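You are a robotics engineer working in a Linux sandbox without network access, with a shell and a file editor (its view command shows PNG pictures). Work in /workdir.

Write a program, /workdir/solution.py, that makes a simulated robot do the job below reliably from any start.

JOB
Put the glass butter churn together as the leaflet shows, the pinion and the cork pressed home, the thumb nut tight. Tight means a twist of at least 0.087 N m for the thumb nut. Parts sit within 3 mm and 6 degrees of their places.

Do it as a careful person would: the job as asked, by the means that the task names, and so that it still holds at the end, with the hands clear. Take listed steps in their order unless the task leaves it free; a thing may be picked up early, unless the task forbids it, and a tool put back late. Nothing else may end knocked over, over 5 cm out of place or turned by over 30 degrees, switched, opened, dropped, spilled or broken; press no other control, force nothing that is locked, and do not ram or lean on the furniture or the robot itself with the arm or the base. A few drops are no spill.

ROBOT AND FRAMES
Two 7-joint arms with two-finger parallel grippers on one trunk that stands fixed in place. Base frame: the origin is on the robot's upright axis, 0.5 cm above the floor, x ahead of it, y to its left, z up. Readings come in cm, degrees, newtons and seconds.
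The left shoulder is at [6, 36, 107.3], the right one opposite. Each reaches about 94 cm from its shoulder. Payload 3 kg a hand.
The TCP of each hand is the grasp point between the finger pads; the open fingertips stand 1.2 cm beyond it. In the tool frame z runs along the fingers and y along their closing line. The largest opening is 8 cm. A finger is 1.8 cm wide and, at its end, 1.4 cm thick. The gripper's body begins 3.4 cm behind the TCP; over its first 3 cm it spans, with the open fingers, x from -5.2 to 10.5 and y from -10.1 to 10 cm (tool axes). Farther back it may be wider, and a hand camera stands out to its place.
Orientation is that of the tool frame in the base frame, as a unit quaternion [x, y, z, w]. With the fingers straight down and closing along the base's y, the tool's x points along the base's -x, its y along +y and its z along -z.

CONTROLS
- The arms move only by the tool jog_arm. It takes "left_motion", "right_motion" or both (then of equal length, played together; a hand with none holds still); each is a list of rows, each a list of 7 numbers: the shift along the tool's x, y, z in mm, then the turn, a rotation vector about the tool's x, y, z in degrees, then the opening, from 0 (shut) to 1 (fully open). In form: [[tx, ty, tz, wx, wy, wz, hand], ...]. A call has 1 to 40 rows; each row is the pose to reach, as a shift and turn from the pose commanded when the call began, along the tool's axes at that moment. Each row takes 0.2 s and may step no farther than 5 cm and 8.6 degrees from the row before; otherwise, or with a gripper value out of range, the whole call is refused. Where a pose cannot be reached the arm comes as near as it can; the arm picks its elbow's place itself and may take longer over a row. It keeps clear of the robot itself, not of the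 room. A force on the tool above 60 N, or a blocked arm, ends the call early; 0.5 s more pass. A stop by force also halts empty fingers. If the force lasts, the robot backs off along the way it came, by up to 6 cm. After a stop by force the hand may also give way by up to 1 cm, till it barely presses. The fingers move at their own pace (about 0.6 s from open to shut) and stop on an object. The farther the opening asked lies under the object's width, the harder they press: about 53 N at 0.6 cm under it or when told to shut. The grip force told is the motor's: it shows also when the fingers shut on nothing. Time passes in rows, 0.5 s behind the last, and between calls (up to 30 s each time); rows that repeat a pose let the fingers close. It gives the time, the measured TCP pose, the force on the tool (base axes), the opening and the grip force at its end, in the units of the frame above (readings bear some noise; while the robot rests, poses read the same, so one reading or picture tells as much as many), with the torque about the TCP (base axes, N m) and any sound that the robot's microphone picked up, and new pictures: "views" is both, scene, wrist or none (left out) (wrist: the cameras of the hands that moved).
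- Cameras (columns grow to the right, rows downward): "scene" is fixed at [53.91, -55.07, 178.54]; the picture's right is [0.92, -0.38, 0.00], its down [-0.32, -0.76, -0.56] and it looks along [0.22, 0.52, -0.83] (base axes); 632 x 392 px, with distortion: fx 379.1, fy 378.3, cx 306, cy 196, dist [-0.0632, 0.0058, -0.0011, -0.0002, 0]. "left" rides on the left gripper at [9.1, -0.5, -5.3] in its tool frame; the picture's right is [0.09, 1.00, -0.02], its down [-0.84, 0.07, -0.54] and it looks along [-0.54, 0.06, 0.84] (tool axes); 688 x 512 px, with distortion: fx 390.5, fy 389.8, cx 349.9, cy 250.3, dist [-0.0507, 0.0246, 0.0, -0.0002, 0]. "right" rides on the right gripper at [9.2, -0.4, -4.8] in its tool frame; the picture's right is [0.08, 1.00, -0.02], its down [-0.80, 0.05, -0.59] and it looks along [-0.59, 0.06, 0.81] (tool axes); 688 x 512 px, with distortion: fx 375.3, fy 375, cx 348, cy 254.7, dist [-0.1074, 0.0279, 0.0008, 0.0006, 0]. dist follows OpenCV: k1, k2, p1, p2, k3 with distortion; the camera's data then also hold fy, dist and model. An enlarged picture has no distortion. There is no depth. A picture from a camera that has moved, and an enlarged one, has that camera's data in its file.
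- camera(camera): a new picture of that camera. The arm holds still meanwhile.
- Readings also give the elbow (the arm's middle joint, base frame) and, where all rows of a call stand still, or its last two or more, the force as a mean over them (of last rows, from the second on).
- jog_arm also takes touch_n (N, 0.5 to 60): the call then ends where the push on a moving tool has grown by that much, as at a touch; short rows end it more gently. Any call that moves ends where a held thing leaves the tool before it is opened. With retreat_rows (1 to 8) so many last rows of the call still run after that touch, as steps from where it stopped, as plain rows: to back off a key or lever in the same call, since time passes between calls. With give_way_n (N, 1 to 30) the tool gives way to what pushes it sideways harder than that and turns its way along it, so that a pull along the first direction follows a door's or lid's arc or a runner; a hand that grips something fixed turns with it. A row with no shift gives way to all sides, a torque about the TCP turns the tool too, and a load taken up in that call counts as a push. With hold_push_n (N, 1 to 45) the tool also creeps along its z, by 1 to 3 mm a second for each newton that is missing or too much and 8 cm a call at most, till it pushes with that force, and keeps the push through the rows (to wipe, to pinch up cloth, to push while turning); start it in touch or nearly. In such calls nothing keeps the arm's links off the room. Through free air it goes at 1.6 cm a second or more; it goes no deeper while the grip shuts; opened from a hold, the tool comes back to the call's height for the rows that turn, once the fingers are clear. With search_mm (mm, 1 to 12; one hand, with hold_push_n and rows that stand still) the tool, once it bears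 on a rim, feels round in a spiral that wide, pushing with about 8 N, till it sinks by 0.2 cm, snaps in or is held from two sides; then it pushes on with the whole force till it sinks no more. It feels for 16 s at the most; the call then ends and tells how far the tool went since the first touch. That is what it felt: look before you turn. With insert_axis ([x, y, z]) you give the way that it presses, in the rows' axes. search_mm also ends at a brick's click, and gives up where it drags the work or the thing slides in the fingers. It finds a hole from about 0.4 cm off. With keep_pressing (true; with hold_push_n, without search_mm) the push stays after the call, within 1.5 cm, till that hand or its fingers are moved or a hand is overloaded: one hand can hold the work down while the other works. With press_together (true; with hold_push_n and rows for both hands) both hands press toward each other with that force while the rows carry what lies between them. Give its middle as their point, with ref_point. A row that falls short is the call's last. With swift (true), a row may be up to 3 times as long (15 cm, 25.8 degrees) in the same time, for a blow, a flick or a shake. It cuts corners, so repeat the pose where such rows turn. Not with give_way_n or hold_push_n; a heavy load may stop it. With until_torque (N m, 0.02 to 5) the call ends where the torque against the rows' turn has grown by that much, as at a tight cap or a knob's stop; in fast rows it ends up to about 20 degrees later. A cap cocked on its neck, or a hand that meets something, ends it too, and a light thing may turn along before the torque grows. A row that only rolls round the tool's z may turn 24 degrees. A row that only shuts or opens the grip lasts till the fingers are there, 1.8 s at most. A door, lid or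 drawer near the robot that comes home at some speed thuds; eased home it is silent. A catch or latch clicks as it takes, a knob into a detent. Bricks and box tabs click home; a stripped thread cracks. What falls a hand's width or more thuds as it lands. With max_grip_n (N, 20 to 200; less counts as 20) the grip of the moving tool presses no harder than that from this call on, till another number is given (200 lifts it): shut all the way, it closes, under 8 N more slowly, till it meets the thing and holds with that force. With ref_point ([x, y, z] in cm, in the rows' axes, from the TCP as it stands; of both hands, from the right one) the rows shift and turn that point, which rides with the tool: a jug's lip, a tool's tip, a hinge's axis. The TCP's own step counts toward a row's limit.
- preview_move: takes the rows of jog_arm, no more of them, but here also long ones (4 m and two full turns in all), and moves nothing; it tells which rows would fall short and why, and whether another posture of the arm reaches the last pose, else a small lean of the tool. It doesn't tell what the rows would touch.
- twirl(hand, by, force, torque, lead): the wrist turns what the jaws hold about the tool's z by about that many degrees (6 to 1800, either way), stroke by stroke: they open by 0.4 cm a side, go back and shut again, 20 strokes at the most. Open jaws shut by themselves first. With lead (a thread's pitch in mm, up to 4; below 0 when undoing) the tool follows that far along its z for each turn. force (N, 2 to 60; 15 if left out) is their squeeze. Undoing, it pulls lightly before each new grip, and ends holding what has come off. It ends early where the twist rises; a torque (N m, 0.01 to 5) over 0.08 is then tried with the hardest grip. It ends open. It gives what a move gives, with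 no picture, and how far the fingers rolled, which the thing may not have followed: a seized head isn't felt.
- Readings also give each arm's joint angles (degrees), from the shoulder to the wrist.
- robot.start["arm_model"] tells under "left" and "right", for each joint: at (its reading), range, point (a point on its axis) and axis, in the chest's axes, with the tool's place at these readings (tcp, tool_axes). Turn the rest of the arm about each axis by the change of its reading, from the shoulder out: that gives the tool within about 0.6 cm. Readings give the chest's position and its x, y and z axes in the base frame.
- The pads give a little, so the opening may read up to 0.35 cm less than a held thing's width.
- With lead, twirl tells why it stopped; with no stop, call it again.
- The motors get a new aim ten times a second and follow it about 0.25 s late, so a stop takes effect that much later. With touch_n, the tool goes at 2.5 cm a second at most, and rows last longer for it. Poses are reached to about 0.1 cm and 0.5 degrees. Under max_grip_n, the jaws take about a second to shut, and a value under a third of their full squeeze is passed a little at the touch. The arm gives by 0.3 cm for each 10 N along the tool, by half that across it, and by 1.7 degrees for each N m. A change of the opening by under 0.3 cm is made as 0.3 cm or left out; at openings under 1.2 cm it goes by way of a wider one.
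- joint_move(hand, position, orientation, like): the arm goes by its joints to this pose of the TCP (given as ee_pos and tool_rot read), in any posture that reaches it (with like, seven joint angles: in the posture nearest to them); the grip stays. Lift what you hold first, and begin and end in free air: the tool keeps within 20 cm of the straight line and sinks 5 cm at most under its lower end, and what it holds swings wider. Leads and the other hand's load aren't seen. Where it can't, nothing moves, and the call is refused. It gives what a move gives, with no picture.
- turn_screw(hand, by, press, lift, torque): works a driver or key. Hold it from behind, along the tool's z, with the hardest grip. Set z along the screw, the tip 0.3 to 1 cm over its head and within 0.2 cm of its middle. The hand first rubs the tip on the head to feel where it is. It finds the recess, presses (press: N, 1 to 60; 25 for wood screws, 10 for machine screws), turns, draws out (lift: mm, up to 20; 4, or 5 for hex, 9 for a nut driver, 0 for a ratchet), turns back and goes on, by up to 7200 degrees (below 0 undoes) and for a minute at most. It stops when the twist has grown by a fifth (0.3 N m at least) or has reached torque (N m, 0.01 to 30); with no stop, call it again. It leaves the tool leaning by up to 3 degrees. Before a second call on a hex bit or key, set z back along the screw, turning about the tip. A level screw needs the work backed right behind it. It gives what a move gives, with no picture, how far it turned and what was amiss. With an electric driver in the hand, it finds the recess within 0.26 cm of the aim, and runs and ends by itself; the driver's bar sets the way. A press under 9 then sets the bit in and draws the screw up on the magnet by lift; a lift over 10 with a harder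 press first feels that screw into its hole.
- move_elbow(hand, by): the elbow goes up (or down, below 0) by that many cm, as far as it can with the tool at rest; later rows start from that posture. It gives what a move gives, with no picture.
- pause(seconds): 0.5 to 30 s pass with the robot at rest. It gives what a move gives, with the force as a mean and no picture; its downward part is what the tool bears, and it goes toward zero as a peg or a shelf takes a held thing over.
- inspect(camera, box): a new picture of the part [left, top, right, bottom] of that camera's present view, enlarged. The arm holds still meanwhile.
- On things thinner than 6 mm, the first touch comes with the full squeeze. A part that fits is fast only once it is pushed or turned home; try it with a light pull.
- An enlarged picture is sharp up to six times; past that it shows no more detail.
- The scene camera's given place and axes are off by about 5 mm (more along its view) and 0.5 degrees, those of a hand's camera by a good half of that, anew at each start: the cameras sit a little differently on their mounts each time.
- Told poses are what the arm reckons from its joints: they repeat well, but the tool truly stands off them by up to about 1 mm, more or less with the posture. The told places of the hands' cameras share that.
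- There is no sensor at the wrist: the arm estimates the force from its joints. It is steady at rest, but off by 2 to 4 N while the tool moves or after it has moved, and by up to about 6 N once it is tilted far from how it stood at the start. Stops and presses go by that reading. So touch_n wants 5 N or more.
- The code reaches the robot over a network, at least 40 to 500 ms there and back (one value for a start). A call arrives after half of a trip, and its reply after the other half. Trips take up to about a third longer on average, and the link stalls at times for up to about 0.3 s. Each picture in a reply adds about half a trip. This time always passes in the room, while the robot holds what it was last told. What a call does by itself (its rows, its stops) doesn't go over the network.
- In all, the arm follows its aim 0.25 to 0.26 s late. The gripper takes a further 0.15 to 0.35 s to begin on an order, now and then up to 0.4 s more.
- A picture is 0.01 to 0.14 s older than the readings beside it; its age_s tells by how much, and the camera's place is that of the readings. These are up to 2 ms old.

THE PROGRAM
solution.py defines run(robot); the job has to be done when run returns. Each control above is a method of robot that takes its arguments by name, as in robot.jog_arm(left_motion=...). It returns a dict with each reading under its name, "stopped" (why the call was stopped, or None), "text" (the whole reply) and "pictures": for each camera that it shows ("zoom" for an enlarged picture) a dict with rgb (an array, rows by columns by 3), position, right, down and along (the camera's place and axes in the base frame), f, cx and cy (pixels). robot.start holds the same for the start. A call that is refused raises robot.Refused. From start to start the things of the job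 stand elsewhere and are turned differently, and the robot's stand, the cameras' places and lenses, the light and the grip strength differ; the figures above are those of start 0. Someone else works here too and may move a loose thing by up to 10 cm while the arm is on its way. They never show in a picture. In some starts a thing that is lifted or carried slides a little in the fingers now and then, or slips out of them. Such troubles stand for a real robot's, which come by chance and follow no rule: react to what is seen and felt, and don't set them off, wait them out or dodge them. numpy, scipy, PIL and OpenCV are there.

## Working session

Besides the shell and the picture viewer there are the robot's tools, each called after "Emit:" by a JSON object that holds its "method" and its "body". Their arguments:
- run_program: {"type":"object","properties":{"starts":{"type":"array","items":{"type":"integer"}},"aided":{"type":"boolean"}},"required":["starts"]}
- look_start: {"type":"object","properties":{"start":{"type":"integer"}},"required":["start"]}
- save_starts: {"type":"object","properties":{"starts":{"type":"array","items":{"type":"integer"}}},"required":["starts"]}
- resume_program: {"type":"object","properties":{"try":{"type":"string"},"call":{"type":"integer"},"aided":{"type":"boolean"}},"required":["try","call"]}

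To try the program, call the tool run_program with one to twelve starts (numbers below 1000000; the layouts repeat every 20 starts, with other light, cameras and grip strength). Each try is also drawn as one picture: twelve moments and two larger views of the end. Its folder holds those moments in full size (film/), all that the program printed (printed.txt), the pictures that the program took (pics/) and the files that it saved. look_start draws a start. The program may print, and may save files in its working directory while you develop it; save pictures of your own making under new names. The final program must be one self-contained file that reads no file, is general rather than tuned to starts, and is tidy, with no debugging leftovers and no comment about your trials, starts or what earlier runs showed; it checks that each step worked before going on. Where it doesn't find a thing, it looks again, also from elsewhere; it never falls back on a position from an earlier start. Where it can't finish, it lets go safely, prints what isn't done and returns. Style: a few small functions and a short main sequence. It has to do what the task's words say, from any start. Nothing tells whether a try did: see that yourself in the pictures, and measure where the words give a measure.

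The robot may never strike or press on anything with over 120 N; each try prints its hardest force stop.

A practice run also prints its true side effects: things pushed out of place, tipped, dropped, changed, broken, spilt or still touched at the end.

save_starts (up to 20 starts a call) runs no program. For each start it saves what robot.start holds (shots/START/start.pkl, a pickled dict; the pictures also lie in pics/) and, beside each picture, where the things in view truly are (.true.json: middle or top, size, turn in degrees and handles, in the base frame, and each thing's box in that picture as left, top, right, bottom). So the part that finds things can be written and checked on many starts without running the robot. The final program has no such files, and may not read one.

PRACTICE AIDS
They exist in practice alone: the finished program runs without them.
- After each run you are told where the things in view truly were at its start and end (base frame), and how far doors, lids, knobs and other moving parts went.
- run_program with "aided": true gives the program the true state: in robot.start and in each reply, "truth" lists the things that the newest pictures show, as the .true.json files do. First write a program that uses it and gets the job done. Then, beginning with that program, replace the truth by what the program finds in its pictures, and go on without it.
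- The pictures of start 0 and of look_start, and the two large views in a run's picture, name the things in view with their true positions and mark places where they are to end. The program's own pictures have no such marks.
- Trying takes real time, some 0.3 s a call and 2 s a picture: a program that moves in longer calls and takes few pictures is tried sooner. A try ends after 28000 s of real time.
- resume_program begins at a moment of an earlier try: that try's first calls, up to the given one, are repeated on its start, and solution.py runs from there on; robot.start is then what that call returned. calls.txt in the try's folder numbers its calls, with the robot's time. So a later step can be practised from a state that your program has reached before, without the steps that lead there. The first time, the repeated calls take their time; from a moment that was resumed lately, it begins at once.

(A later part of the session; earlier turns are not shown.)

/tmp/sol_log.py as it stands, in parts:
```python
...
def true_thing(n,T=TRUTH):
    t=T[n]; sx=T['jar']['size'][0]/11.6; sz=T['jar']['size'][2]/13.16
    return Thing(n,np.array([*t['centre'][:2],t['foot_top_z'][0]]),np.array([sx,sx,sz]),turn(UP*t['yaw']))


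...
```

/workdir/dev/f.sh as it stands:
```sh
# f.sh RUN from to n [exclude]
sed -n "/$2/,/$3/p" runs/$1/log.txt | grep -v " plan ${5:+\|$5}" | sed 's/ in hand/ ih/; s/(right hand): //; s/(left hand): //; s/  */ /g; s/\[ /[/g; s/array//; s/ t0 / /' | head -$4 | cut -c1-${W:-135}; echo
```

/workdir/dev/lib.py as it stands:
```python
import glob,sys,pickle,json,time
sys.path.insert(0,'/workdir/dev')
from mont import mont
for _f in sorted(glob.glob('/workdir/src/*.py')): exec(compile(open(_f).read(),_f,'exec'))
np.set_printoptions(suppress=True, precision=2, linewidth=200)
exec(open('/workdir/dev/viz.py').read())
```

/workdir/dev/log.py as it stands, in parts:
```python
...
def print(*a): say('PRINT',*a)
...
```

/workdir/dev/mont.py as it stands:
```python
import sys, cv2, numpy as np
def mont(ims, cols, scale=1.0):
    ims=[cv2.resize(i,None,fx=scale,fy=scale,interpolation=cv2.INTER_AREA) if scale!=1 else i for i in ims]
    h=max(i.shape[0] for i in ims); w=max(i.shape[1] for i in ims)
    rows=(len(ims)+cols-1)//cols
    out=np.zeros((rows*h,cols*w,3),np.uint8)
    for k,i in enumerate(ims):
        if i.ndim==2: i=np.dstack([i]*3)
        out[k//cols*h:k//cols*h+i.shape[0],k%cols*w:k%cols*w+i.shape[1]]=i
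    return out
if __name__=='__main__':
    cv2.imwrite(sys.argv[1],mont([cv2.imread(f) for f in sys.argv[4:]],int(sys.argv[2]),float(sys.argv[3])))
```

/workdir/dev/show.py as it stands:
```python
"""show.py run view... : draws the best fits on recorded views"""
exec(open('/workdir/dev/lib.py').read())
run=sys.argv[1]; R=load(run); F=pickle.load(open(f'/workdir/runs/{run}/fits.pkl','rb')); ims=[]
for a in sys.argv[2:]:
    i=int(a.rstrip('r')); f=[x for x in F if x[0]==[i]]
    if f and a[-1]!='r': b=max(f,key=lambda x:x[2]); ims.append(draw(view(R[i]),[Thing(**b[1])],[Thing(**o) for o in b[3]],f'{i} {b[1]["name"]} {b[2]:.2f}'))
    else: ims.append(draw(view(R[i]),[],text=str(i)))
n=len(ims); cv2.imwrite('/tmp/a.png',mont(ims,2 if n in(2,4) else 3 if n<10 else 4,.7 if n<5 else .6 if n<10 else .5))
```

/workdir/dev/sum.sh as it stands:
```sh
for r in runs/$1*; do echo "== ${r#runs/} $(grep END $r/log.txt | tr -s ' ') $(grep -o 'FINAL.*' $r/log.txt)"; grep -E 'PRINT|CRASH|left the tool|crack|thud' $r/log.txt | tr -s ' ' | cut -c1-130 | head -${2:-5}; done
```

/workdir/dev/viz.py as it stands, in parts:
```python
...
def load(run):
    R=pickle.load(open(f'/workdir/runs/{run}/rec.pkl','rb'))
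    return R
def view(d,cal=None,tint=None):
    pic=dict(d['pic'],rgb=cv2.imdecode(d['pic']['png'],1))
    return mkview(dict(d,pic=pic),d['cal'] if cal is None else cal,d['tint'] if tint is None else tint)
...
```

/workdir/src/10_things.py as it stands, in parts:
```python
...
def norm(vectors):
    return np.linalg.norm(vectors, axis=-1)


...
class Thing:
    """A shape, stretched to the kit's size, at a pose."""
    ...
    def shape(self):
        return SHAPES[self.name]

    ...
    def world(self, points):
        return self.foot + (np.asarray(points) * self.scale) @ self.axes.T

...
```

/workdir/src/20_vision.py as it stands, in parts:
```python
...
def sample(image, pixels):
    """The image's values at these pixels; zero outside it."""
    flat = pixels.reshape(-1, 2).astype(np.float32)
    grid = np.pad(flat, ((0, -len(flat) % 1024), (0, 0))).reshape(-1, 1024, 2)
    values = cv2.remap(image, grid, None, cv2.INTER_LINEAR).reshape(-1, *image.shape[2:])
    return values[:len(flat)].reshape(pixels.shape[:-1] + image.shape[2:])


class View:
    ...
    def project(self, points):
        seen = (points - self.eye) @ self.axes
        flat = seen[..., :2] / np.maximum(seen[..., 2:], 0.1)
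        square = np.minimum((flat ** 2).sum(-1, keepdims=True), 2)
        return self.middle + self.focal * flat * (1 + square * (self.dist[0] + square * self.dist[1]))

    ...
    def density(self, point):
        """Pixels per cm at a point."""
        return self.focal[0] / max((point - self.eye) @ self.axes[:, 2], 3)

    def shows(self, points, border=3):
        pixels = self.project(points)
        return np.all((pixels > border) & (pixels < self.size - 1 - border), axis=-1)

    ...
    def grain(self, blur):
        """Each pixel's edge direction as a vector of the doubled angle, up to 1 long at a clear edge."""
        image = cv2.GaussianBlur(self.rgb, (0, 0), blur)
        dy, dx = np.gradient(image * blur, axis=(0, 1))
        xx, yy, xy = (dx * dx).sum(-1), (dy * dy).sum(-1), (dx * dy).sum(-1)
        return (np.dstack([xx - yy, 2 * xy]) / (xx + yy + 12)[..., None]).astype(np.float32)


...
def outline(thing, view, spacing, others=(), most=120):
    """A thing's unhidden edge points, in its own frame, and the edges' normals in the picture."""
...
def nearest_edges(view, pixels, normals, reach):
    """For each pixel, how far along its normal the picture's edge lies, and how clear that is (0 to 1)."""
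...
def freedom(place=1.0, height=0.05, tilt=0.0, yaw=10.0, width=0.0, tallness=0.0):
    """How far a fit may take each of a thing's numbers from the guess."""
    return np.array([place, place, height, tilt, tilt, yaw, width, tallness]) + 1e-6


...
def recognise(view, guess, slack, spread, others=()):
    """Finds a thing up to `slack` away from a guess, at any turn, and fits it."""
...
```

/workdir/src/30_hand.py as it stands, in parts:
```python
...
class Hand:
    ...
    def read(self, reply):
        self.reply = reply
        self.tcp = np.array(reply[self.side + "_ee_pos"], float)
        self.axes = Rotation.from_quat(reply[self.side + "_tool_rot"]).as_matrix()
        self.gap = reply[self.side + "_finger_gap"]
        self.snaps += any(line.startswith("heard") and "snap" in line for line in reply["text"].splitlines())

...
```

Emit:
{"method": "run_program", "body": {"starts": [52,53,54,55], "aided": true}}

```text
start 52: the program ran to its end; ended at 572 s after 436 calls; force stops 0; side effects: none; picture: runs/026_start52/film.png
truly, at the start (base frame, cm): butter churn jar middle [66.1, 1.3, 100.5], turned -69.0 degrees; churn paddle middle [69.2, 36.4, 103.1], turned 125.0 degrees; churn lid middle [64.9, 20.4, 97.9], turned -4.0 degrees; crank wheel middle [70.9, -26.6, 99.2], turned 47.0 degrees; steel washer middle [75.5, -35.3, 96.2], turned 2.0 degrees; cork bung middle [74.9, -16.1, 96.3], turned 2.0 degrees; brass pinion middle [66.9, -15.8, 95.9], turned 74.0 degrees; thumb nut middle [65.8, -37.5, 95.9], turned 106.0 degrees; churn lid board middle [68.3, 27.0, 95.7], turned -97.0 degrees; churn gear board middle [70.2, -26.3, 95.0], turned -88.0 degrees; breakfast bowl middle [90.2, 18.5, 97.9], turned -2.0 degrees
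truly, at the end (base frame, cm): butter churn jar middle [74.0, 4.8, 100.5], turned -80.0 degrees; churn paddle middle [74.0, 4.8, 103.1], turned 62.0 degrees; churn lid middle [73.9, 4.7, 108.9], turned -125.0 degrees; crank wheel middle [71.5, 1.0, 112.3], turned -71.0 degrees; cork bung middle [74.9, -16.1, 96.3], turned 2.0 degrees; thumb nut middle [71.4, 1.2, 111.9], turned -152.0 degrees; churn lid board middle [68.3, 27.0, 95.7], turned -97.0 degrees; churn gear board middle [70.2, -26.3, 95.0], turned -88.0 degrees; apple ring middle [86.3, -31.0, 94.4], turned -2.0 degrees; apple ring middle [86.0, -23.2, 94.4], turned 178.0 degrees; lettuce heart middle [90.2, 49.4, 97.0], turned 0.0 degrees; breakfast bowl middle [90.2, 18.5, 97.9], turned -2.0 degrees; apple ring middle [85.8, -15.5, 94.4], turned -2.0 degrees; lettuce heart middle [90.4, 58.0, 97.2], turned -3.0 degrees; salad tray middle [90.5, 54.7, 94.9], turned -92.0 degrees
truly, parts that move: linen unit top drawer slides from 0 (shut) to 620 (open) mm: 0 at the start, 0 to 0 on the way, 0 at the end; larder cupboard drawer slides from 0 (shut) to 620 (open) mm: 0 at the start, 0 to 0 on the way, 0 at the end; fruit dryer heat dial turns from 0 (shut) to 210 (open) degrees: 0 at the start, 0 to 0 on the way, 0 at the end; fruit dryer bottom tray slides from 0 (shut) to 168 (open) mm: 0 at the start, 0 to 0 on the way, 0 at the end; fruit dryer top tray slides from 0 (shut) to 168 (open) mm: 0 at the start, 0 to 0 on the way, 0 at the end

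start 53: the program ran to its end; ended at 1017 s after 653 calls; force stops 0; side effects: none; picture: runs/026_start53/film.png
truly, at the start (base frame, cm): butter churn jar middle [80.8, -9.3, 91.0], turned -133.0 degrees; churn paddle middle [79.3, 23.3, 93.4], turned 158.0 degrees; churn lid middle [75.7, 11.6, 88.6], turned -34.0 degrees; crank wheel middle [77.5, -35.2, 89.9], turned 143.0 degrees; steel washer middle [79.3, -44.0, 87.1], turned -7.0 degrees; cork bung middle [79.1, -25.4, 87.1], turned 121.0 degrees; brass pinion middle [73.1, -28.4, 86.8], turned -28.0 degrees; thumb nut middle [71.8, -42.8, 86.8], turned 178.0 degrees; churn gear board middle [75.7, -35.0, 86.0], turned -97.0 degrees; churn lid board middle [77.7, 18.6, 86.7], turned -90.0 degrees
truly, at the end (base frame, cm): butter churn jar middle [81.0, -6.4, 91.0], turned -157.0 degrees; churn paddle middle [80.9, -6.4, 93.4], turned 112.0 degrees; churn lid middle [81.0, -6.3, 98.7], turned -34.0 degrees; crank wheel middle [84.5, -8.7, 101.9], turned -29.0 degrees; cork bung middle [75.0, -3.4, 86.1], turned 87.0 degrees; brass pinion middle [80.9, -6.4, 99.9], turned -39.0 degrees; thumb nut middle [84.3, -8.6, 101.3], turned -149.0 degrees; churn gear board middle [75.7, -35.0, 86.0], turned -97.0 degrees; churn lid board middle [77.7, 18.6, 86.7], turned -90.0 degrees; apple ring middle [94.0, -35.9, 85.4], turned 177.0 degrees; apple ring middle [93.9, -28.8, 85.5], turned -3.0 degrees
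truly, parts that move: linen unit top drawer slides from 0 (shut) to 565 (open) mm: 0 at the start, 0 to 0 on the way, 0 at the end; kitchen scale tare button slides from 0 (shut) to 2 (open) mm: -0 at the start, -0 to -0 on the way, -0 at the end; fruit dryer heat dial turns from 0 (shut) to 210 (open) degrees: 0 at the start, 0 to 0 on the way, 0 at the end; fruit dryer top tray slides from 0 (shut) to 149 (open) mm: 0 at the start, 0 to 0 on the way, 0 at the end; larder cupboard drawer slides from 0 (shut) to 565 (open) mm: 0 at the start, 0 to 0 on the way, 0 at the end; fruit dryer bottom tray slides from 0 (shut) to 149 (open) mm: 0 at the start, 0 to 0 on the way, 0 at the end; fruit dryer middle tray slides from 0 (shut) to 149 (open) mm: 0 at the start, 0 to 0 on the way, 0 at the end

start 54: the program ran to its end; ended at 704 s after 543 calls; force stops 0; side effects: none; picture: runs/026_start54/film.png
truly, at the start (base frame, cm): butter churn jar middle [62.2, 7.8, 90.8], turned -133.0 degrees; churn paddle middle [68.1, 40.0, 93.2], turned -91.0 degrees; churn lid middle [66.2, 23.5, 88.4], turned -167.0 degrees; crank wheel middle [63.2, -19.4, 89.6], turned 144.0 degrees; steel washer middle [65.3, -28.0, 86.8], turned -6.0 degrees; cork bung middle [67.0, -10.4, 86.9], turned -130.0 degrees; brass pinion middle [56.5, -9.7, 86.6], turned -172.0 degrees; thumb nut middle [56.2, -29.3, 86.5], turned -111.0 degrees; churn gear board middle [61.5, -19.2, 85.7], turned -96.0 degrees; churn lid board middle [67.6, 31.2, 86.4], turned -89.0 degrees; apple ring middle [80.8, -17.0, 85.2], turned -6.0 degrees; apple ring middle [81.0, -9.9, 85.1], turned -6.0 degrees; apple ring middle [80.5, -24.2, 85.1], turned 174.0 degrees
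truly, at the end (base frame, cm): butter churn jar middle [63.8, 10.6, 90.8], turned -157.0 degrees; churn paddle middle [63.8, 10.6, 93.2], turned -151.0 degrees; churn lid middle [63.8, 10.6, 98.6], turned -54.0 degrees; crank wheel middle [66.2, 7.4, 101.8], turned -51.0 degrees; cork bung middle [80.2, -6.4, 85.8], turned -71.0 degrees; brass pinion middle [63.8, 10.6, 99.7], turned -178.0 degrees; thumb nut middle [66.2, 7.4, 101.2], turned 124.0 degrees; churn lid board middle [67.6, 31.1, 86.4], turned -89.0 degrees; churn gear board middle [61.5, -19.2, 85.7], turned -96.0 degrees; apple ring middle [80.5, -24.2, 85.1], turned 174.0 degrees; apple ring middle [80.8, -17.0, 85.2], turned -6.0 degrees; breakfast bowl middle [86.9, 21.0, 88.0], turned -6.0 degrees; lettuce heart middle [88.7, 49.5, 87.4], turned -4.0 degrees; apple ring middle [81.1, -9.9, 85.1], turned -6.0 degrees; fruit dryer heat dial middle [91.6, -18.6, 88.0], turned to 0.0 degrees (shut 0.0, open 210.0); lettuce heart middle [89.3, 57.2, 87.6], turned -6.0 degrees
truly, parts that move: kitchen scale tare button slides from 0 (shut) to 2 (open) mm: -0 at the start, -0 to -0 on the way, -0 at the end; larder cupboard drawer slides from 0 (shut) to 570 (open) mm: 0 at the start, 0 to 0 on the way, 0 at the end; fruit dryer heat dial turns from 0 (shut) to 210 (open) degrees: 0 at the start, 0 to 0 on the way, 0 at the end; fruit dryer top tray slides from 0 (shut) to 156 (open) mm: 0 at the start, 0 to 0 on the way, 0 at the end; fruit dryer middle tray slides from 0 (shut) to 156 (open) mm: 0 at the start, 0 to 0 on the way, 0 at the end; fruit dryer bottom tray slides from 0 (shut) to 156 (open) mm: 0 at the start, 0 to 0 on the way, 0 at the end

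start 55: the program ran to its end; ended at 953 s after 671 calls; force stops 0; side effects: none; picture: runs/026_start55/film.png
truly, at the start (base frame, cm): butter churn jar middle [67.2, 14.2, 102.6], turned -99.0 degrees; churn paddle middle [67.3, 54.7, 105.4], turned 119.0 degrees; churn lid middle [66.2, 39.7, 99.7], turned 61.0 degrees; crank wheel middle [74.3, -12.3, 101.2], turned 153.0 degrees; steel washer middle [78.1, -22.3, 97.8], turned 5.0 degrees; cork bung middle [77.2, -1.1, 98.0], turned -129.0 degrees; brass pinion middle [67.8, -2.8, 97.6], turned 96.0 degrees; thumb nut middle [68.2, -19.7, 97.5], turned 171.0 degrees; churn lid board middle [65.8, 48.1, 97.3], turned -83.0 degrees
truly, at the end (base frame, cm): butter churn jar middle [69.9, 18.6, 102.6], turned -129.0 degrees; churn paddle middle [69.9, 18.6, 105.4], turned 51.0 degrees; churn lid middle [70.0, 18.7, 111.8], turned -64.0 degrees; crank wheel middle [72.2, 14.2, 115.5], turned -61.0 degrees; cork bung middle [66.4, 20.9, 111.5], turned -156.0 degrees; brass pinion middle [70.0, 18.6, 113.1], turned 89.0 degrees; thumb nut middle [72.1, 14.4, 114.8], turned -123.0 degrees; churn lid board middle [65.8, 48.1, 97.3], turned -83.0 degrees; churn gear board middle [72.3, -12.4, 96.6], turned -87.0 degrees; breakfast bowl middle [88.7, 38.2, 99.4], turned 7.0 degrees
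truly, parts that move: linen unit top drawer slides from 0 (shut) to 639 (open) mm: 0 at the start, 0 to 0 on the way, 0 at the end; kitchen scale tare button slides from 0 (shut) to 2 (open) mm: -0 at the start, -0 to -0 on the way, -0 at the end; larder cupboard drawer slides from 0 (shut) to 639 (open) mm: 0 at the start, 0 to 0 on the way, 0 at the end; fruit dryer heat dial turns from 0 (shut) to 210 (open) degrees: 0 at the start, 0 to 0 on the way, 0 at the end; fruit dryer bottom tray slides from 0 (shut) to 167 (open) mm: 0 at the start, 0 to 0 on the way, 0 at the end; fruit dryer middle tray slides from 0 (shut) to 167 (open) mm: 0 at the start, 0 to 0 on the way, 0 at the end; fruit dryer top tray slides from 0 (shut) to 167 (open) mm: 0 at the start, 0 to 0 on the way, 0 at the end
```

```bash
cd /workdir; bash dev/sum.sh 026; grep rest_at runs/026_start52/log.txt | tr -s ' '
```

```text
== 026_start52  570 #436 END cpu 23 pics 106 FINAL pad 0.0/+0.0/0 lid 0.1/+0.1/0 pin 0.1/+0.0/0 whe 0.2/+0.0/0 was 0.1/+0.1/0 nut 0.1/+0.3/0 cor 23.3/-11.7/0
 398 #312 PRINT trouble: the left hand does not get to its place
 427 #333 PRINT trouble: the left hand does not get to its place
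 455 #353 PRINT trouble: the left hand does not get to its place
 483 #373 PRINT trouble: the left hand does not get to its place
 511 #393 PRINT trouble: the left hand does not get to its place
== 026_start53 1015 #653 END cpu 44 pics 190 FINAL pad 0.1/-0.0/0 lid 0.1/+0.0/0 pin 0.1/-0.0/0 whe 0.2/+0.1/0 was 0.1/+0.1/0 nut 0.1/+0.1/0 cor 3.9/-11.8/0
 129 #92 jog set() row 4 (left hand): the held thing left the tool [75.69 11.6 91.47] fz 0.2 gap 0.0
 129 #92 PRINT trouble: the lid is not in the fingers
 737 #476 PRINT trouble: the nut is no longer between the fingers
 814 #527 PRINT trouble: the cork is not where it was
 825 #535 PRINT trouble: the cork is not where it was
== 026_start54  702 #543 END cpu 44 pics 181 FINAL pad 0.0/-0.0/0 lid 0.0/+0.1/0 pin 0.0/-0.1/0 whe 0.1/-0.0/0 was 0.1/-0.0/0 nut 0.1/+0.1/0 cor 26.4/-12.4/90
 32 #31 PRINT trouble: the paddle is not where it was
 119 #93 PRINT trouble: the left hand did not arrive: out of reach
 653 #477 jog set() row 6 (right hand): the held thing left the tool heard: thud [ 66.56 -10.58 106.91] fz 0.0 gap 0.0
 653 #477 PRINT trouble: the right hand did not arrive: stopped in row 6 (right hand): the held thing left the tool
 698 #540 PRINT Stopped, because could not find the cork. Not done: cork.
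== 026_start55  948 #671 END cpu 40 pics 167 FINAL pad 0.0/+0.0/0 lid 0.1/+0.1/0 pin 0.1/-0.1/0 whe 0.2/-0.1/0 was 0.1/+0.0/0 nut 0.0/-0.0/0 cor 2.3/+0.6/0
 692 #511 PRINT trouble: the right hand did not arrive: out of reach
 731 #536 PRINT trouble: the right hand did not arrive: out of reach
 771 #562 PRINT trouble: the right hand did not arrive: out of reach
 810 #586 PRINT trouble: the right hand did not arrive: out of reach
 852 #611 PRINT trouble: the right hand did not arrive: out of reach
 1 #7 rest_at [ 57.93 -36.04 119.74] [-111.4, 48.9, 125.0, 133.3, -60.5, 53.4, -139.8] None
 8 #12 rest_at [ 58.01 35.99 119.73] [-111.3, 48.6, 125.0, 133.1, -60.5, 53.5, -139.7] None
 108 #97 rest_at [ 57.97 35.97 119.12] [-111.7, 48.5, 124.6, 133.9, -60.9, 52.5, -139.3] None
 264 #228 rest_at [ 57.98 -35.97 119.09] [-111.4, 48.7, 124.5, 133.8, -61.0, 52.7, -139.4] None
 403 #315 rest_at [ 57.96 35.99 119.14] [-111.3, 48.8, 124.5, 133.7, -60.8, 53.0, -139.7] None
 432 #336 rest_at [ 57.98 35.99 119.1 ] [-111.5, 48.8, 124.4, 134.0, -60.9, 52.4, -139.4] None
 460 #356 rest_at [ 58.03 36.02 119.14] [-111.5, 48.7, 124.4, 133.9, -60.8, 52.3, -139.7] None
 487 #376 rest_at [ 58. 35.97 119.14] [-111.4, 48.7, 124.5, 133.8, -61.0, 52.7, -139.3] None
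 516 #396 rest_at [ 57.98 36.03 119.1 ] [-111.6, 48.6, 124.5, 133.8, -60.7, 52.7, -139.6] None
 542 #415 rest_at [ 58.03 35.97 119.1 ] [-111.4, 48.8, 124.4, 133.8, -61.0, 52.5, -139.6] None
 570 #435 rest_at [ 58.01 36.02 119.1 ] [-111.5, 48.8, 124.4, 134.0, -61.2, 52.4, -139.4] None
```

```bash
cd /workdir && cat > dev/sw.sh <<'E'
# sw.sh RUN : swing list (screwed:swing:torque)
grep churn_swing runs/$1/log.txt | sed -E 's/.*churn_swing (-?[0-9]+)\.[0-9]+ screwed (-?[0-9]+) tw *([^ ]*) gap (.*)/\2:\1/' | tr '\n' ' '; echo
E
for s in 52 53 54 55; do bash dev/sw.sh 026_start$s; done; W=150 bash dev/f.sh 026_start52 "screw_nut" "recover" 9;  W=150 bash dev/f.sh 026_start52 "#295" "#335" 30 
```

```text
0:5 70:3 141:6 209:0 229:1 282:2 355:5 425:5 494:3 566:2 638:2 710:7 777:0 797:5 846:5 916:7 984:8 1050:11 1114:9 1179:8 1245:15 
0:2 70:0 141:2 211:0 282:-2 357:1 427:0 498:0 570:-0 642:0 714:-0 786:-0 858:0 930:-0 1002:-0 1075:-0 1147:-0 1219:-0 1292:0 1363:-1 1436:-1 1509:0 1527:0 1545:-0 1563:-0 1581:-0 1599:-0 1617:-0 1636:-0 1653:-0 1672:1 1689:-1 1708:0 1725:0 1743:-0 1761:-0 1779:-0 1797:1 1814:0 1833:0 1851:-1 1871:0 1888:-0 1907:0 1924:0 1942:0 1959:-1 1978:0 1996:-0 2015:0 2032:-0 2051:0 2068:0 2085:17 2087:19 
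0:1 69:0 139:1 207:0 278:0 347:-0 418:1 486:0 556:1 625:2 693:3 760:1 829:1 898:0 968:-0 1039:0 1109:1 1178:0 1248:0 1318:1 1388:-0 1458:0 1528:1 1596:-0 1614:0 1631:1 1648:-0 1667:0 1684:0 1701:-0 1720:0 1737:0 1754:-0 1772:0 1789:-0 1807:1 1824:-1 1843:2 1858:7 1871:7 1883:16 
0:-0 75:0 150:0 225:0 299:0 373:0 448:0 523:0 597:-0 672:0 747:-0 823:-0 898:0 973:-0 1049:-0 1124:-1 1200:0 1275:1 1349:-0 1424:-0 1500:1 1574:-0 1649:0 1724:-0 1800:0 1818:-0 1837:0 1856:0 1875:-0 1894:0 1912:0 1931:-0 1951:0 1969:-0 1988:-0 2007:0 2025:-0 2044:1 2061:-1 2082:0 2099:-0 2118:0 2136:-0 2156:1 2173:1 2190:-0 2210:-0 2229:-0 2248:0 2266:-1 2287:0 2304:0 2323:-0 2342:-0 2361:0 2379:13 2385:2 2402:17 2404:9 2415:19 
 261 #226 > screw_nut 
 264 #228 rest_at [57.98 -35.97 119.09] [-111.4, 48.7, 124.5, 133.8, -61.0, 52.7, -139.4] None
 268 #230 glance pinion[65.88 1.34 109.17] y69 t0.2 ERR[-0.02 -0.06 -0.03] y-30 v64 (pinion q0.81)
 269 #232 glance wheel[70.1 0.8 109.33] y-5 t1.3 ERR[-0.1 -0. 0.23] y-0 v65 (wheel q0.80)
 269 #232 behold_churn -4.76 
 273 #236 glance wheel[70.12 0.81 109.26] y-5 t1.3 ERR[-0.08 0.01 0.16] y-0 v66 (wheel q0.74)
 276 #238 settle 0.07 0
 281 #242 glance wheel[70.16 0.72 109.28] y-10 t1.4 ERR[-0.04 0.02 0.18] y1 v67 (wheel q0.68)
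 281 #242 churn_swing 5.40 screwed 0 tw -0.07 gap 2.51

 371 #295 glance wheel[70.31 0.67 109.27] y-53 t1.3 ERR[-0.09 0.07 0.17] y0 v78 (wheel q0.66)
 371 #295 churn_swing 7.81 screwed 710 tw 0.07 gap 2.54
 380 #300 jog {'hold_push_n'} None [69.89 0.65 112.65] fz 24.8 gap 2.37
 382 #301 jog {'hold_push_n'} None [70.09 0.76 112.67] fz 3.6 gap 2.37
 382 #302 glance wheel[70.2 0.76 109.28] y-54 t1.4 ERR[-0. 0.06 0.18] y0 v79 (wheel q0.79)
 382 #302 churn_swing 0.80 screwed 777 tw 0.11 gap 2.37
 384 #304 glance wheel[70.17 0.62 109.29] y-60 t1.3 ERR[-0.03 0.02 0.19] y0 v80 (wheel q0.72)
 384 #304 churn_swing 5.96 screwed 797 tw 0.04 gap 2.37
 394 #310 glance wheel[70.11 0.72 109.3 ] y-65 t1.2 ERR[0.01 0.02 0.2 ] y0 v81 (wheel q0.69)
 394 #310 churn_swing 5.18 screwed 846 tw 0.06 gap 2.54
 398 #312 PRINT trouble: the left hand does not get to its place
 398 #312 > recover 
 403 #315 rest_at [57.96 35.99 119.14] [-111.3, 48.8, 124.5, 133.7, -60.8, 53.0, -139.7] None
 403 #315 > screw_nut 
 408 #317 glance pinion[68.66 4.78 109.22] y36 t0.2 ERR[0.06 -0.02 0.02] y-60 v82 (pinion q0.81)
 409 #319 glance wheel[70.23 0.76 109.34] y-60 t1.3 ERR[0.03 0.16 0.24] y0 v83 (wheel q0.87)
 409 #319 behold_churn -66.18 
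 413 #323 glance wheel[70.24 0.71 109.24] y-60 t1.3 ERR[0.04 0.11 0.14] y0 v84 (wheel q0.82)
 417 #327 settle 0.07 2
 423 #331 glance wheel[70.28 0.78 109.28] y-67 t1.2 ERR[-0.02 -0.02 0.18] y1 v85 (wheel q0.73)
 423 #331 churn_swing 7.51 screwed 916 tw 0.09 gap 2.37
 427 #333 PRINT trouble: the left hand does not get to its place
 427 #333 > recover 
 432 #336 rest_at [57.98 35.99 119.1 ] [-111.5, 48.8, 124.4, 134.0, -60.9, 52.4, -139.4] None
 432 #336 > screw_nut 
 436 #338 glance pinion[69.25 5.13 109.27] y33 t0.2 ERR[0.05 -0.07 0.07] y-60 v86 (pinion q0.85)
 438 #340 glance wheel[70.44 0.89 109.32] y-59 t1.3 ERR[-0.06 0.09 0.22] y1 v87 (wheel q0.84)
 438 #340 behold_churn -71.89 
 442 #344 glance wheel[70.45 0.85 109.24] y-59 t1.3 ERR[-0.05 0.05 0.14] y1 v88 (wheel q0.79)
 446 #347 settle 0.07 1
```

```bash
cd /workdir && W=140 bash dev/f.sh 026_start53 "#472" "#477" 8;  W=140 bash dev/f.sh 026_start53 "install *cork" "END" 70 "settle\|glance v\|examine\|> \|rest_at"; W=140 bash dev/f.sh 026_start54 "install *cork" "recover" 20 "settle\|glance v\|examine\|> "; W=140 bash dev/f.sh 026_start54 "install *lid" "recover" 20 "settle\|glance v\|examine"
```

```text
 733 #472 glance wheel[84.4 -8.82 99. ] y6 t1.4 ERR[-0.1 -0.02 -0. ] y0 v141 (wheel q0.82)
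 733 #472 churn_swing 0.95 screwed 1942 tw 0.05 gap 2.33
 735 #474 glance wheel[84.38 -8.71 99.01] y7 t1.2 ERR[-0.12 -0.01 0.01] y0 v142 (wheel q0.81)
 735 #474 churn_swing -1.04 screwed 1959 tw -0.01 gap 2.33
 737 #476 glance v143 (wheel q0.49) true [84.5, -8.6, 101.9] t0
 737 #476 PRINT trouble: the nut is no longer between the fingers
 737 #476 > recover 
 746 #481 rest_at [58.02 -36. 110.07] [-111.4, 44.3, 114.9, 141.1, -69.9, 40.4, -132.6] None

 805 #521 is_seated False 
 812 #525 glance cork[79.02 -25.42 86.03] y-0 t0.1 ERR[-0.08 0.08 0.13] y-121 t7 v157 (cork q0.66)
 814 #527 glance v158 (cork q0.49) true [79.1, -25.5, 87.1] t7
 814 #527 PRINT trouble: the cork is not where it was
 817 #530 glance cork[78.98 -25.36 86.18] y-0 t0.0 ERR[-0.12 0.14 0.28] y-121 t7 v160 (cork q0.65)
 817 #530 is_seated False 
 823 #533 glance cork[79.02 -25.43 86.03] y-0 t0.1 ERR[-0.08 0.07 0.13] y-121 t7 v161 (cork q0.72)
 825 #535 glance v162 (cork q0.47) true [79.1, -25.5, 87.1] t7
 825 #535 PRINT trouble: the cork is not where it was
 828 #538 glance cork[79. -25.34 86.16] y-0 t0.0 ERR[-0.1 0.16 0.26] y-121 t7 v164 (cork q0.67)
 828 #538 is_seated False 
 833 #541 glance cork[79.04 -25.4 86.04] y-0 t0.1 ERR[-0.06 0.1 0.14] y-121 t7 v165 (cork q0.70)
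 835 #543 glance cork[79.14 -25.41 86.14] y-0 t0.3 ERR[0.04 0.09 0.24] y-121 t7 v166 (cork q0.51)
 847 #554 check_hold cork[79.23 -25.34 88.69] y-1 t6.7 ERR[0.13 0.06 0.19] y-122 t7 q0.81 v[168] gap 1.92 ih [-0.69 0.01 2.18]
 854 #558 glance pinion[80.94 -6.41 99.09] y-9 t0.3 ERR[-0.06 -0.01 0.09] y30 v169 (pinion q0.93)
 854 #559 PRINT trouble: the hole for the cork does not show
 866 #563 jog {'touch_n'} row 13 touch [78.72 -25.45 88.31] fz 0.2 gap 1.92
 866 #563 lower 0.07 
 874 #568 is_seated False 
 879 #571 glance cork[79.13 -25.48 86.04] y-1 t1.2 ERR[0.03 0.02 0.04] y-122 v171 (cork q0.96)
 881 #573 glance cork[79.15 -25.46 86.04] y-2 t0.5 ERR[0.05 0.04 0.04] y-123 v172 (cork q0.86)
 888 #578 check_hold cork[79.13 -25.36 88.61] y-2 t1.6 ERR[0.03 0.04 0.11] y-123 t1 q0.79 v[173] gap 1.86 ih [-0.91 -0.07 2.26]
 895 #582 glance pinion[80.96 -6.42 99.08] y-8 t0.3 ERR[-0.04 -0.02 0.08] y31 v174 (pinion q0.94)
 895 #583 PRINT trouble: the hole for the cork does not show
 905 #587 jog {'touch_n'} row 13 touch [78.61 -25.63 88.5 ] fz 1.3 gap 1.83
 905 #587 lower 0.12 
 912 #592 is_seated False 
 918 #595 glance cork[79.19 -25.42 86.02] y-2 t1.3 ERR[-0.01 0.08 0.02] y-120 v176 (cork q0.97)
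 921 #597 glance cork[79.18 -25.45 86.04] y-1 t0.7 ERR[-0.02 0.05 0.04] y-119 v177 (cork q0.90)
 930 #604 check_hold cork[79.19 -25.37 88.59] y-0 t0.4 ERR[-0.01 0.03 0.09] y-118 t1 q0.81 v[178] gap 1.89 ih [-0.93 0.02 2.13]
 937 #608 glance pinion[80.96 -6.4 99.08] y-8 t0.3 ERR[-0.04 -0. 0.08] y31 v179 (pinion q0.94)
 937 #609 PRINT trouble: the hole for the cork does not show
 950 #614 jog {'touch_n'} row 13 touch [78.77 -25.45 88.53] fz 0.7 gap 1.89
 951 #615 jog {'touch_n'} row 4 touch [78.75 -25.47 88.52] fz -0.2 gap 1.89
 951 #615 lower 0.19 
 958 #620 is_seated False 
 964 #623 glance cork[79.08 -25.39 86.03] y-0 t0.2 ERR[-0.12 0.01 0.13] y-117 t7 v181 (cork q0.71)
 966 #625 glance v182 (cork q0.49) true [79.2, -25.4, 87.1] t7
 966 #625 PRINT trouble: the cork is not where it was
 969 #628 glance cork[79. -25.29 86. ] y0 t0.0 ERR[-0.2 0.11 0.1 ] y-117 t7 v184 (cork q0.68)
 969 #628 is_seated False 
 975 #631 glance cork[79.06 -25.4 86.05] y-0 t0.0 ERR[-0.14 0. 0.15] y-117 t7 v185 (cork q0.69)
 977 #633 glance cork[79.11 -25.38 86.06] y-0 t0.2 ERR[-0.09 0.02 0.16] y-117 t7 v186 (cork q0.52)
 986 #639 check_hold cork[79.31 -25.29 88.57] y1 t6.9 ERR[0.11 0.01 0.17] y-116 t7 q0.75 v[187] gap 1.89 ih [-0.69 0.03 2.28]
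 992 #643 glance pinion[80.96 -6.4 99.08] y-9 t0.3 ERR[-0.04 -0. 0.08] y30 v188 (pinion q0.92)
 992 #644 PRINT trouble: the hole for the cork does not show
 992 #644 PRINT Stopped, because the hole for the cork does not show. Not done: cork.
1005 #646 jog {'touch_n'} row 19 touch [74.61 -3.3 90.1 ] fz -0.3 gap 1.89
1006 #647 jog {'touch_n'} row 3 touch [74.65 -3.28 90.12] fz 0.3 gap 1.89
1006 #647 lower 2.73 
1015 #653 FINAL pad 0.1/-0.0/0 lid 0.1/+0.0/0 pin 0.1/-0.0/0 whe 0.2/+0.1/0 was 0.1/+0.1/0 nut 0.1/+0.1/0 cor 3.9/-11.8/0
1015 #653 END cpu 44 pics 190

 636 #466 rest_at [58.06 36.06 109.83] [-111.4, 44.0, 114.5, 141.3, -70.4, 39.6, -132.5] None
 636 #466 is_seated False 
 644 #469 glance cork[67.03 -10.41 85.91] y0 t0.0 ERR[0.03 -0.01 0.01] y130 v127 (cork q0.95)
 645 #471 glance cork[67.02 -10.41 85.9 ] y0 t0.1 ERR[0.02 -0.01 0. ] y130 v128 (cork q0.78)
 651 #476 check_hold cork[67. -10.4 88.37] y-0 t0.1 ERR[0. -0. -0.03] y130 q0.75 v[129] gap 1.88 ih [-0.86 -0.04 2.25]
 653 #477 jog set() row 6 the held thing left the tool heard: thud [66.56 -10.58 106.91] fz 0.0 gap 0.0
 653 #477 PRINT trouble: the right hand did not arrive: stopped in row 6 the held thing left the tool

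 80 #71 > install lid
 80 #71 is_seated False 
 80 #71 > turn_round lid -6.77
 80 #71 > pick lid 218.23 0
 90 #75 glance lid[66.18 23.47 85.8 ] y-167 t0.2 ERR[-0.02 -0.03 0.1 ] y0 v30 (lid q0.94)
 92 #77 glance lid[66.19 23.46 85.77] y-167 t0.4 ERR[-0.01 -0.04 0.07] y0 v31 (lid q0.78)
 98 #83 check_hold lid[66.13 23.49 88.33] y-167 t0.2 ERR[-0.07 -0.01 0.03] y0 q0.76 v[32] gap 2.09 ih [0.01 0.03 2.65]
 98 #83 > put_down lid[66.19 23.47 85.77] y-167 t0.4 ERR[-0.01 -0.03 -2.53] y0 18.23
 111 #87 jog {'touch_n'} row 13 touch [66.21 23.46 88.43] fz 2.2 gap 2.06
 111 #87 lower 0.01 
 113 #89 > pick lid -26.79 35
 119 #93 PRINT trouble: the left hand did not arrive: out of reach
 119 #93 > recover 
 122 #96 > install lid
 122 #96 is_seated False 
 122 #96 > pick lid -26.79 35
 127 #99 glance lid[66.18 23.38 85.72] y-5 t0.1 ERR[-0.02 -0.02 0.02] y0 v33 (lid q0.93)
 130 #102 glance lid[66.17 23.4 85.75] y-5 t0.2 ERR[-0.03 0. 0.05] y0 v34 (lid q0.91)
 139 #109 check_hold lid[66.18 23.33 88.16] y-5 t0.1 ERR[-0.02 -0.07 -0.04] y0 q0.89 v[35] gap 2.06 ih [-1.69 0.04 2.48]
 139 #109 > thread_on lid -26.57
```

```bash
cd /workdir
python3 dev/show.py 026_start53 142 143 158 170 175 169; grep -B3 "paddle is not" runs/026_start54/log.txt | tr -s ' ' | cut -c1-150
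```

```text
 27 #26 take_measure 84.70 [93.41 93.41 91.7 ] true 84.8 [93.1 93.1 91.19]
 31 #29 glance paddle[68.08 40.02 85.61] y-1 t0.0 ERR[-0.02 0.02 -0.09] y90 t0 v16 (paddle q0.85)
 32 #31 glance v17 (paddle q0.45) true [68.1, 40.0, 93.2] t0
 32 #31 PRINT trouble: the paddle is not where it was
```

View /tmp/a.png

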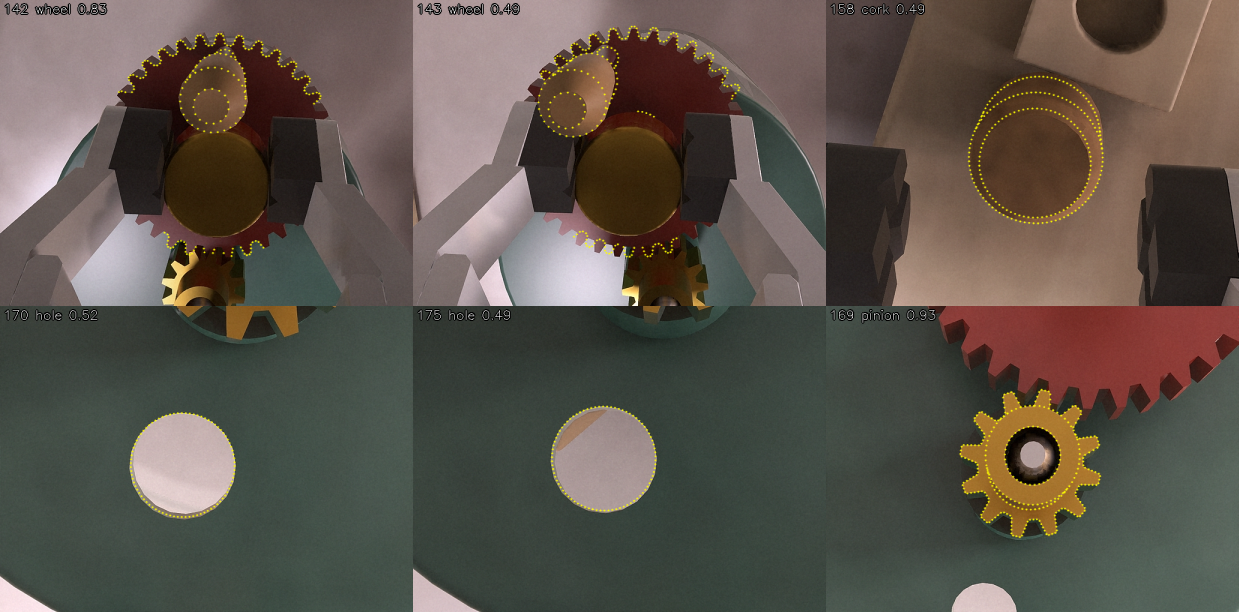

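```bash
cd /workdir && cat > /tmp/t.py <<'E'
exec(open('/workdir/dev/lib.py').read())
def share2(view,thing,others,cm,orient):
    reach=np.round(2*max(1.3,cm*view.density(thing.world([0,0,thing.shape.patch[1] if thing.shape.patch else 0]))))/2
    points,normals=outline(thing,view,5/view.density(thing.foot),others)
    sh=view.shows(thing.world(points),reach+3); points,normals=points[sh],normals[sh]
    if len(points)<8: return 0
    px=view.project(thing.world(points)); d,c=nearest_edges(view,px,normals,reach+.5)
    ok=c>.4
    if orient:
        e=sample(view.grain(1.3),px+d[:,None]*normals); nx,ny=normals.T
        ok&=(e[:,0]*(nx*nx-ny*ny)+e[:,1]*2*nx*ny)>.6*norm(e)
    return ok.mean()
from collections import defaultdict
S=defaultdict(list); rng=np.random.default_rng(0)
for run in sorted(glob.glob('/workdir/runs/026*')):
    run=run.split('/')[-1]; R=load(run); G=pickle.load(open(f'/workdir/runs/{run}/recog.pkl','rb'))
    for i,g,slack,spread,others,res,q in G:
        v=view(R[i]); t=Thing(**res); O=[Thing(**o) for o in others]; T=R[i]['T']
        pos=t.name in('stud','hole') or q>.62 or norm(true_thing(t.name,T).foot-t.foot)<.5
        S[t.name,bool(pos)].append((q,share2(v,t,O,.03,0),share2(v,t,O,.03,1),share2(v,t,O,.05,1)))
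        if pos and rng.random()<(.15 if t.name=='wheel' else .8):
            n=rng.choice([k for k in (('cork','nut','washer','pinion','stud','hole') if t.name in('cork','nut','washer','pinion','stud','hole') else ('lid','wheel','paddle','jar')) if k!=t.name])
            t2,q2=recognise(v,replace(t,name=str(n)),1.0,freedom(height=.3),O)
            S[str(n),False].append((q2,share2(v,t2,O,.03,0),share2(v,t2,O,.03,1),share2(v,t2,O,.05,1)))
for k in sorted(S):
    a=np.array(S[k]); print(k,len(a),'min' if k[1] else 'max',a.min(0) if k[1] else a.max(0),'p15',np.percentile(a,15 if k[1] else 85,axis=0))
E
python3 /tmp/t.py
```

```text
('cork', False) 59 max [0.59 0.76 0.66 0.73] p15 [0.33 0.65 0.51 0.58]
('cork', True) 38 min [0.31 0.57 0.46 0.54] p15 [0.57 0.84 0.78 0.83]
('hole', False) 20 max [0.43 0.68 0.52 0.64] p15 [0.31 0.52 0.46 0.52]
('hole', True) 4 min [0.48 1.   1.   1.  ] p15 [0.48 1.   1.   1.  ]
('jar', False) 37 max [0.45 0.61 0.55 0.57] p15 [0.31 0.42 0.33 0.37]
('jar', True) 8 min [0.43 0.6  0.53 0.53] p15 [0.45 0.74 0.62 0.62]
('lid', False) 20 max [0.44 0.67 0.55 0.55] p15 [0.33 0.47 0.38 0.41]
('lid', True) 39 min [0.78 0.83 0.82 0.82] p15 [0.86 0.9  0.86 0.88]
('nut', False) 16 max [0.42 0.83 0.69 0.8 ] p15 [0.36 0.73 0.57 0.67]
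('nut', True) 16 min [0.51 0.96 0.95 0.96] p15 [0.68 0.97 0.97 0.99]
('paddle', False) 35 max [0.61 0.85 0.76 0.79] p15 [0.37 0.64 0.45 0.49]
('paddle', True) 30 min [0.49 0.79 0.71 0.75] p15 [0.71 0.86 0.78 0.83]
('pinion', False) 17 max [0.32 0.62 0.44 0.48] p15 [0.26 0.52 0.35 0.44]
('pinion', True) 34 min [0.58 0.87 0.81 0.81] p15 [0.83 0.93 0.9  0.9 ]
('stud', False) 14 max [0.48 0.72 0.48 0.59] p15 [0.38 0.68 0.42 0.51]
('stud', True) 12 min [0.48 0.93 0.8  0.84] p15 [0.61 0.97 0.9  0.93]
('washer', False) 14 max [0.49 0.7  0.63 0.72] p15 [0.46 0.65 0.55 0.63]
('washer', True) 16 min [0.86 0.92 0.92 0.95] p15 [0.93 0.98 0.96 0.97]
('wheel', False) 16 max [0.36 0.54 0.35 0.35] p15 [0.21 0.36 0.29 0.3 ]
('wheel', True) 233 min [0.49 0.73 0.57 0.64] p15 [0.66 0.81 0.74 0.79]
```

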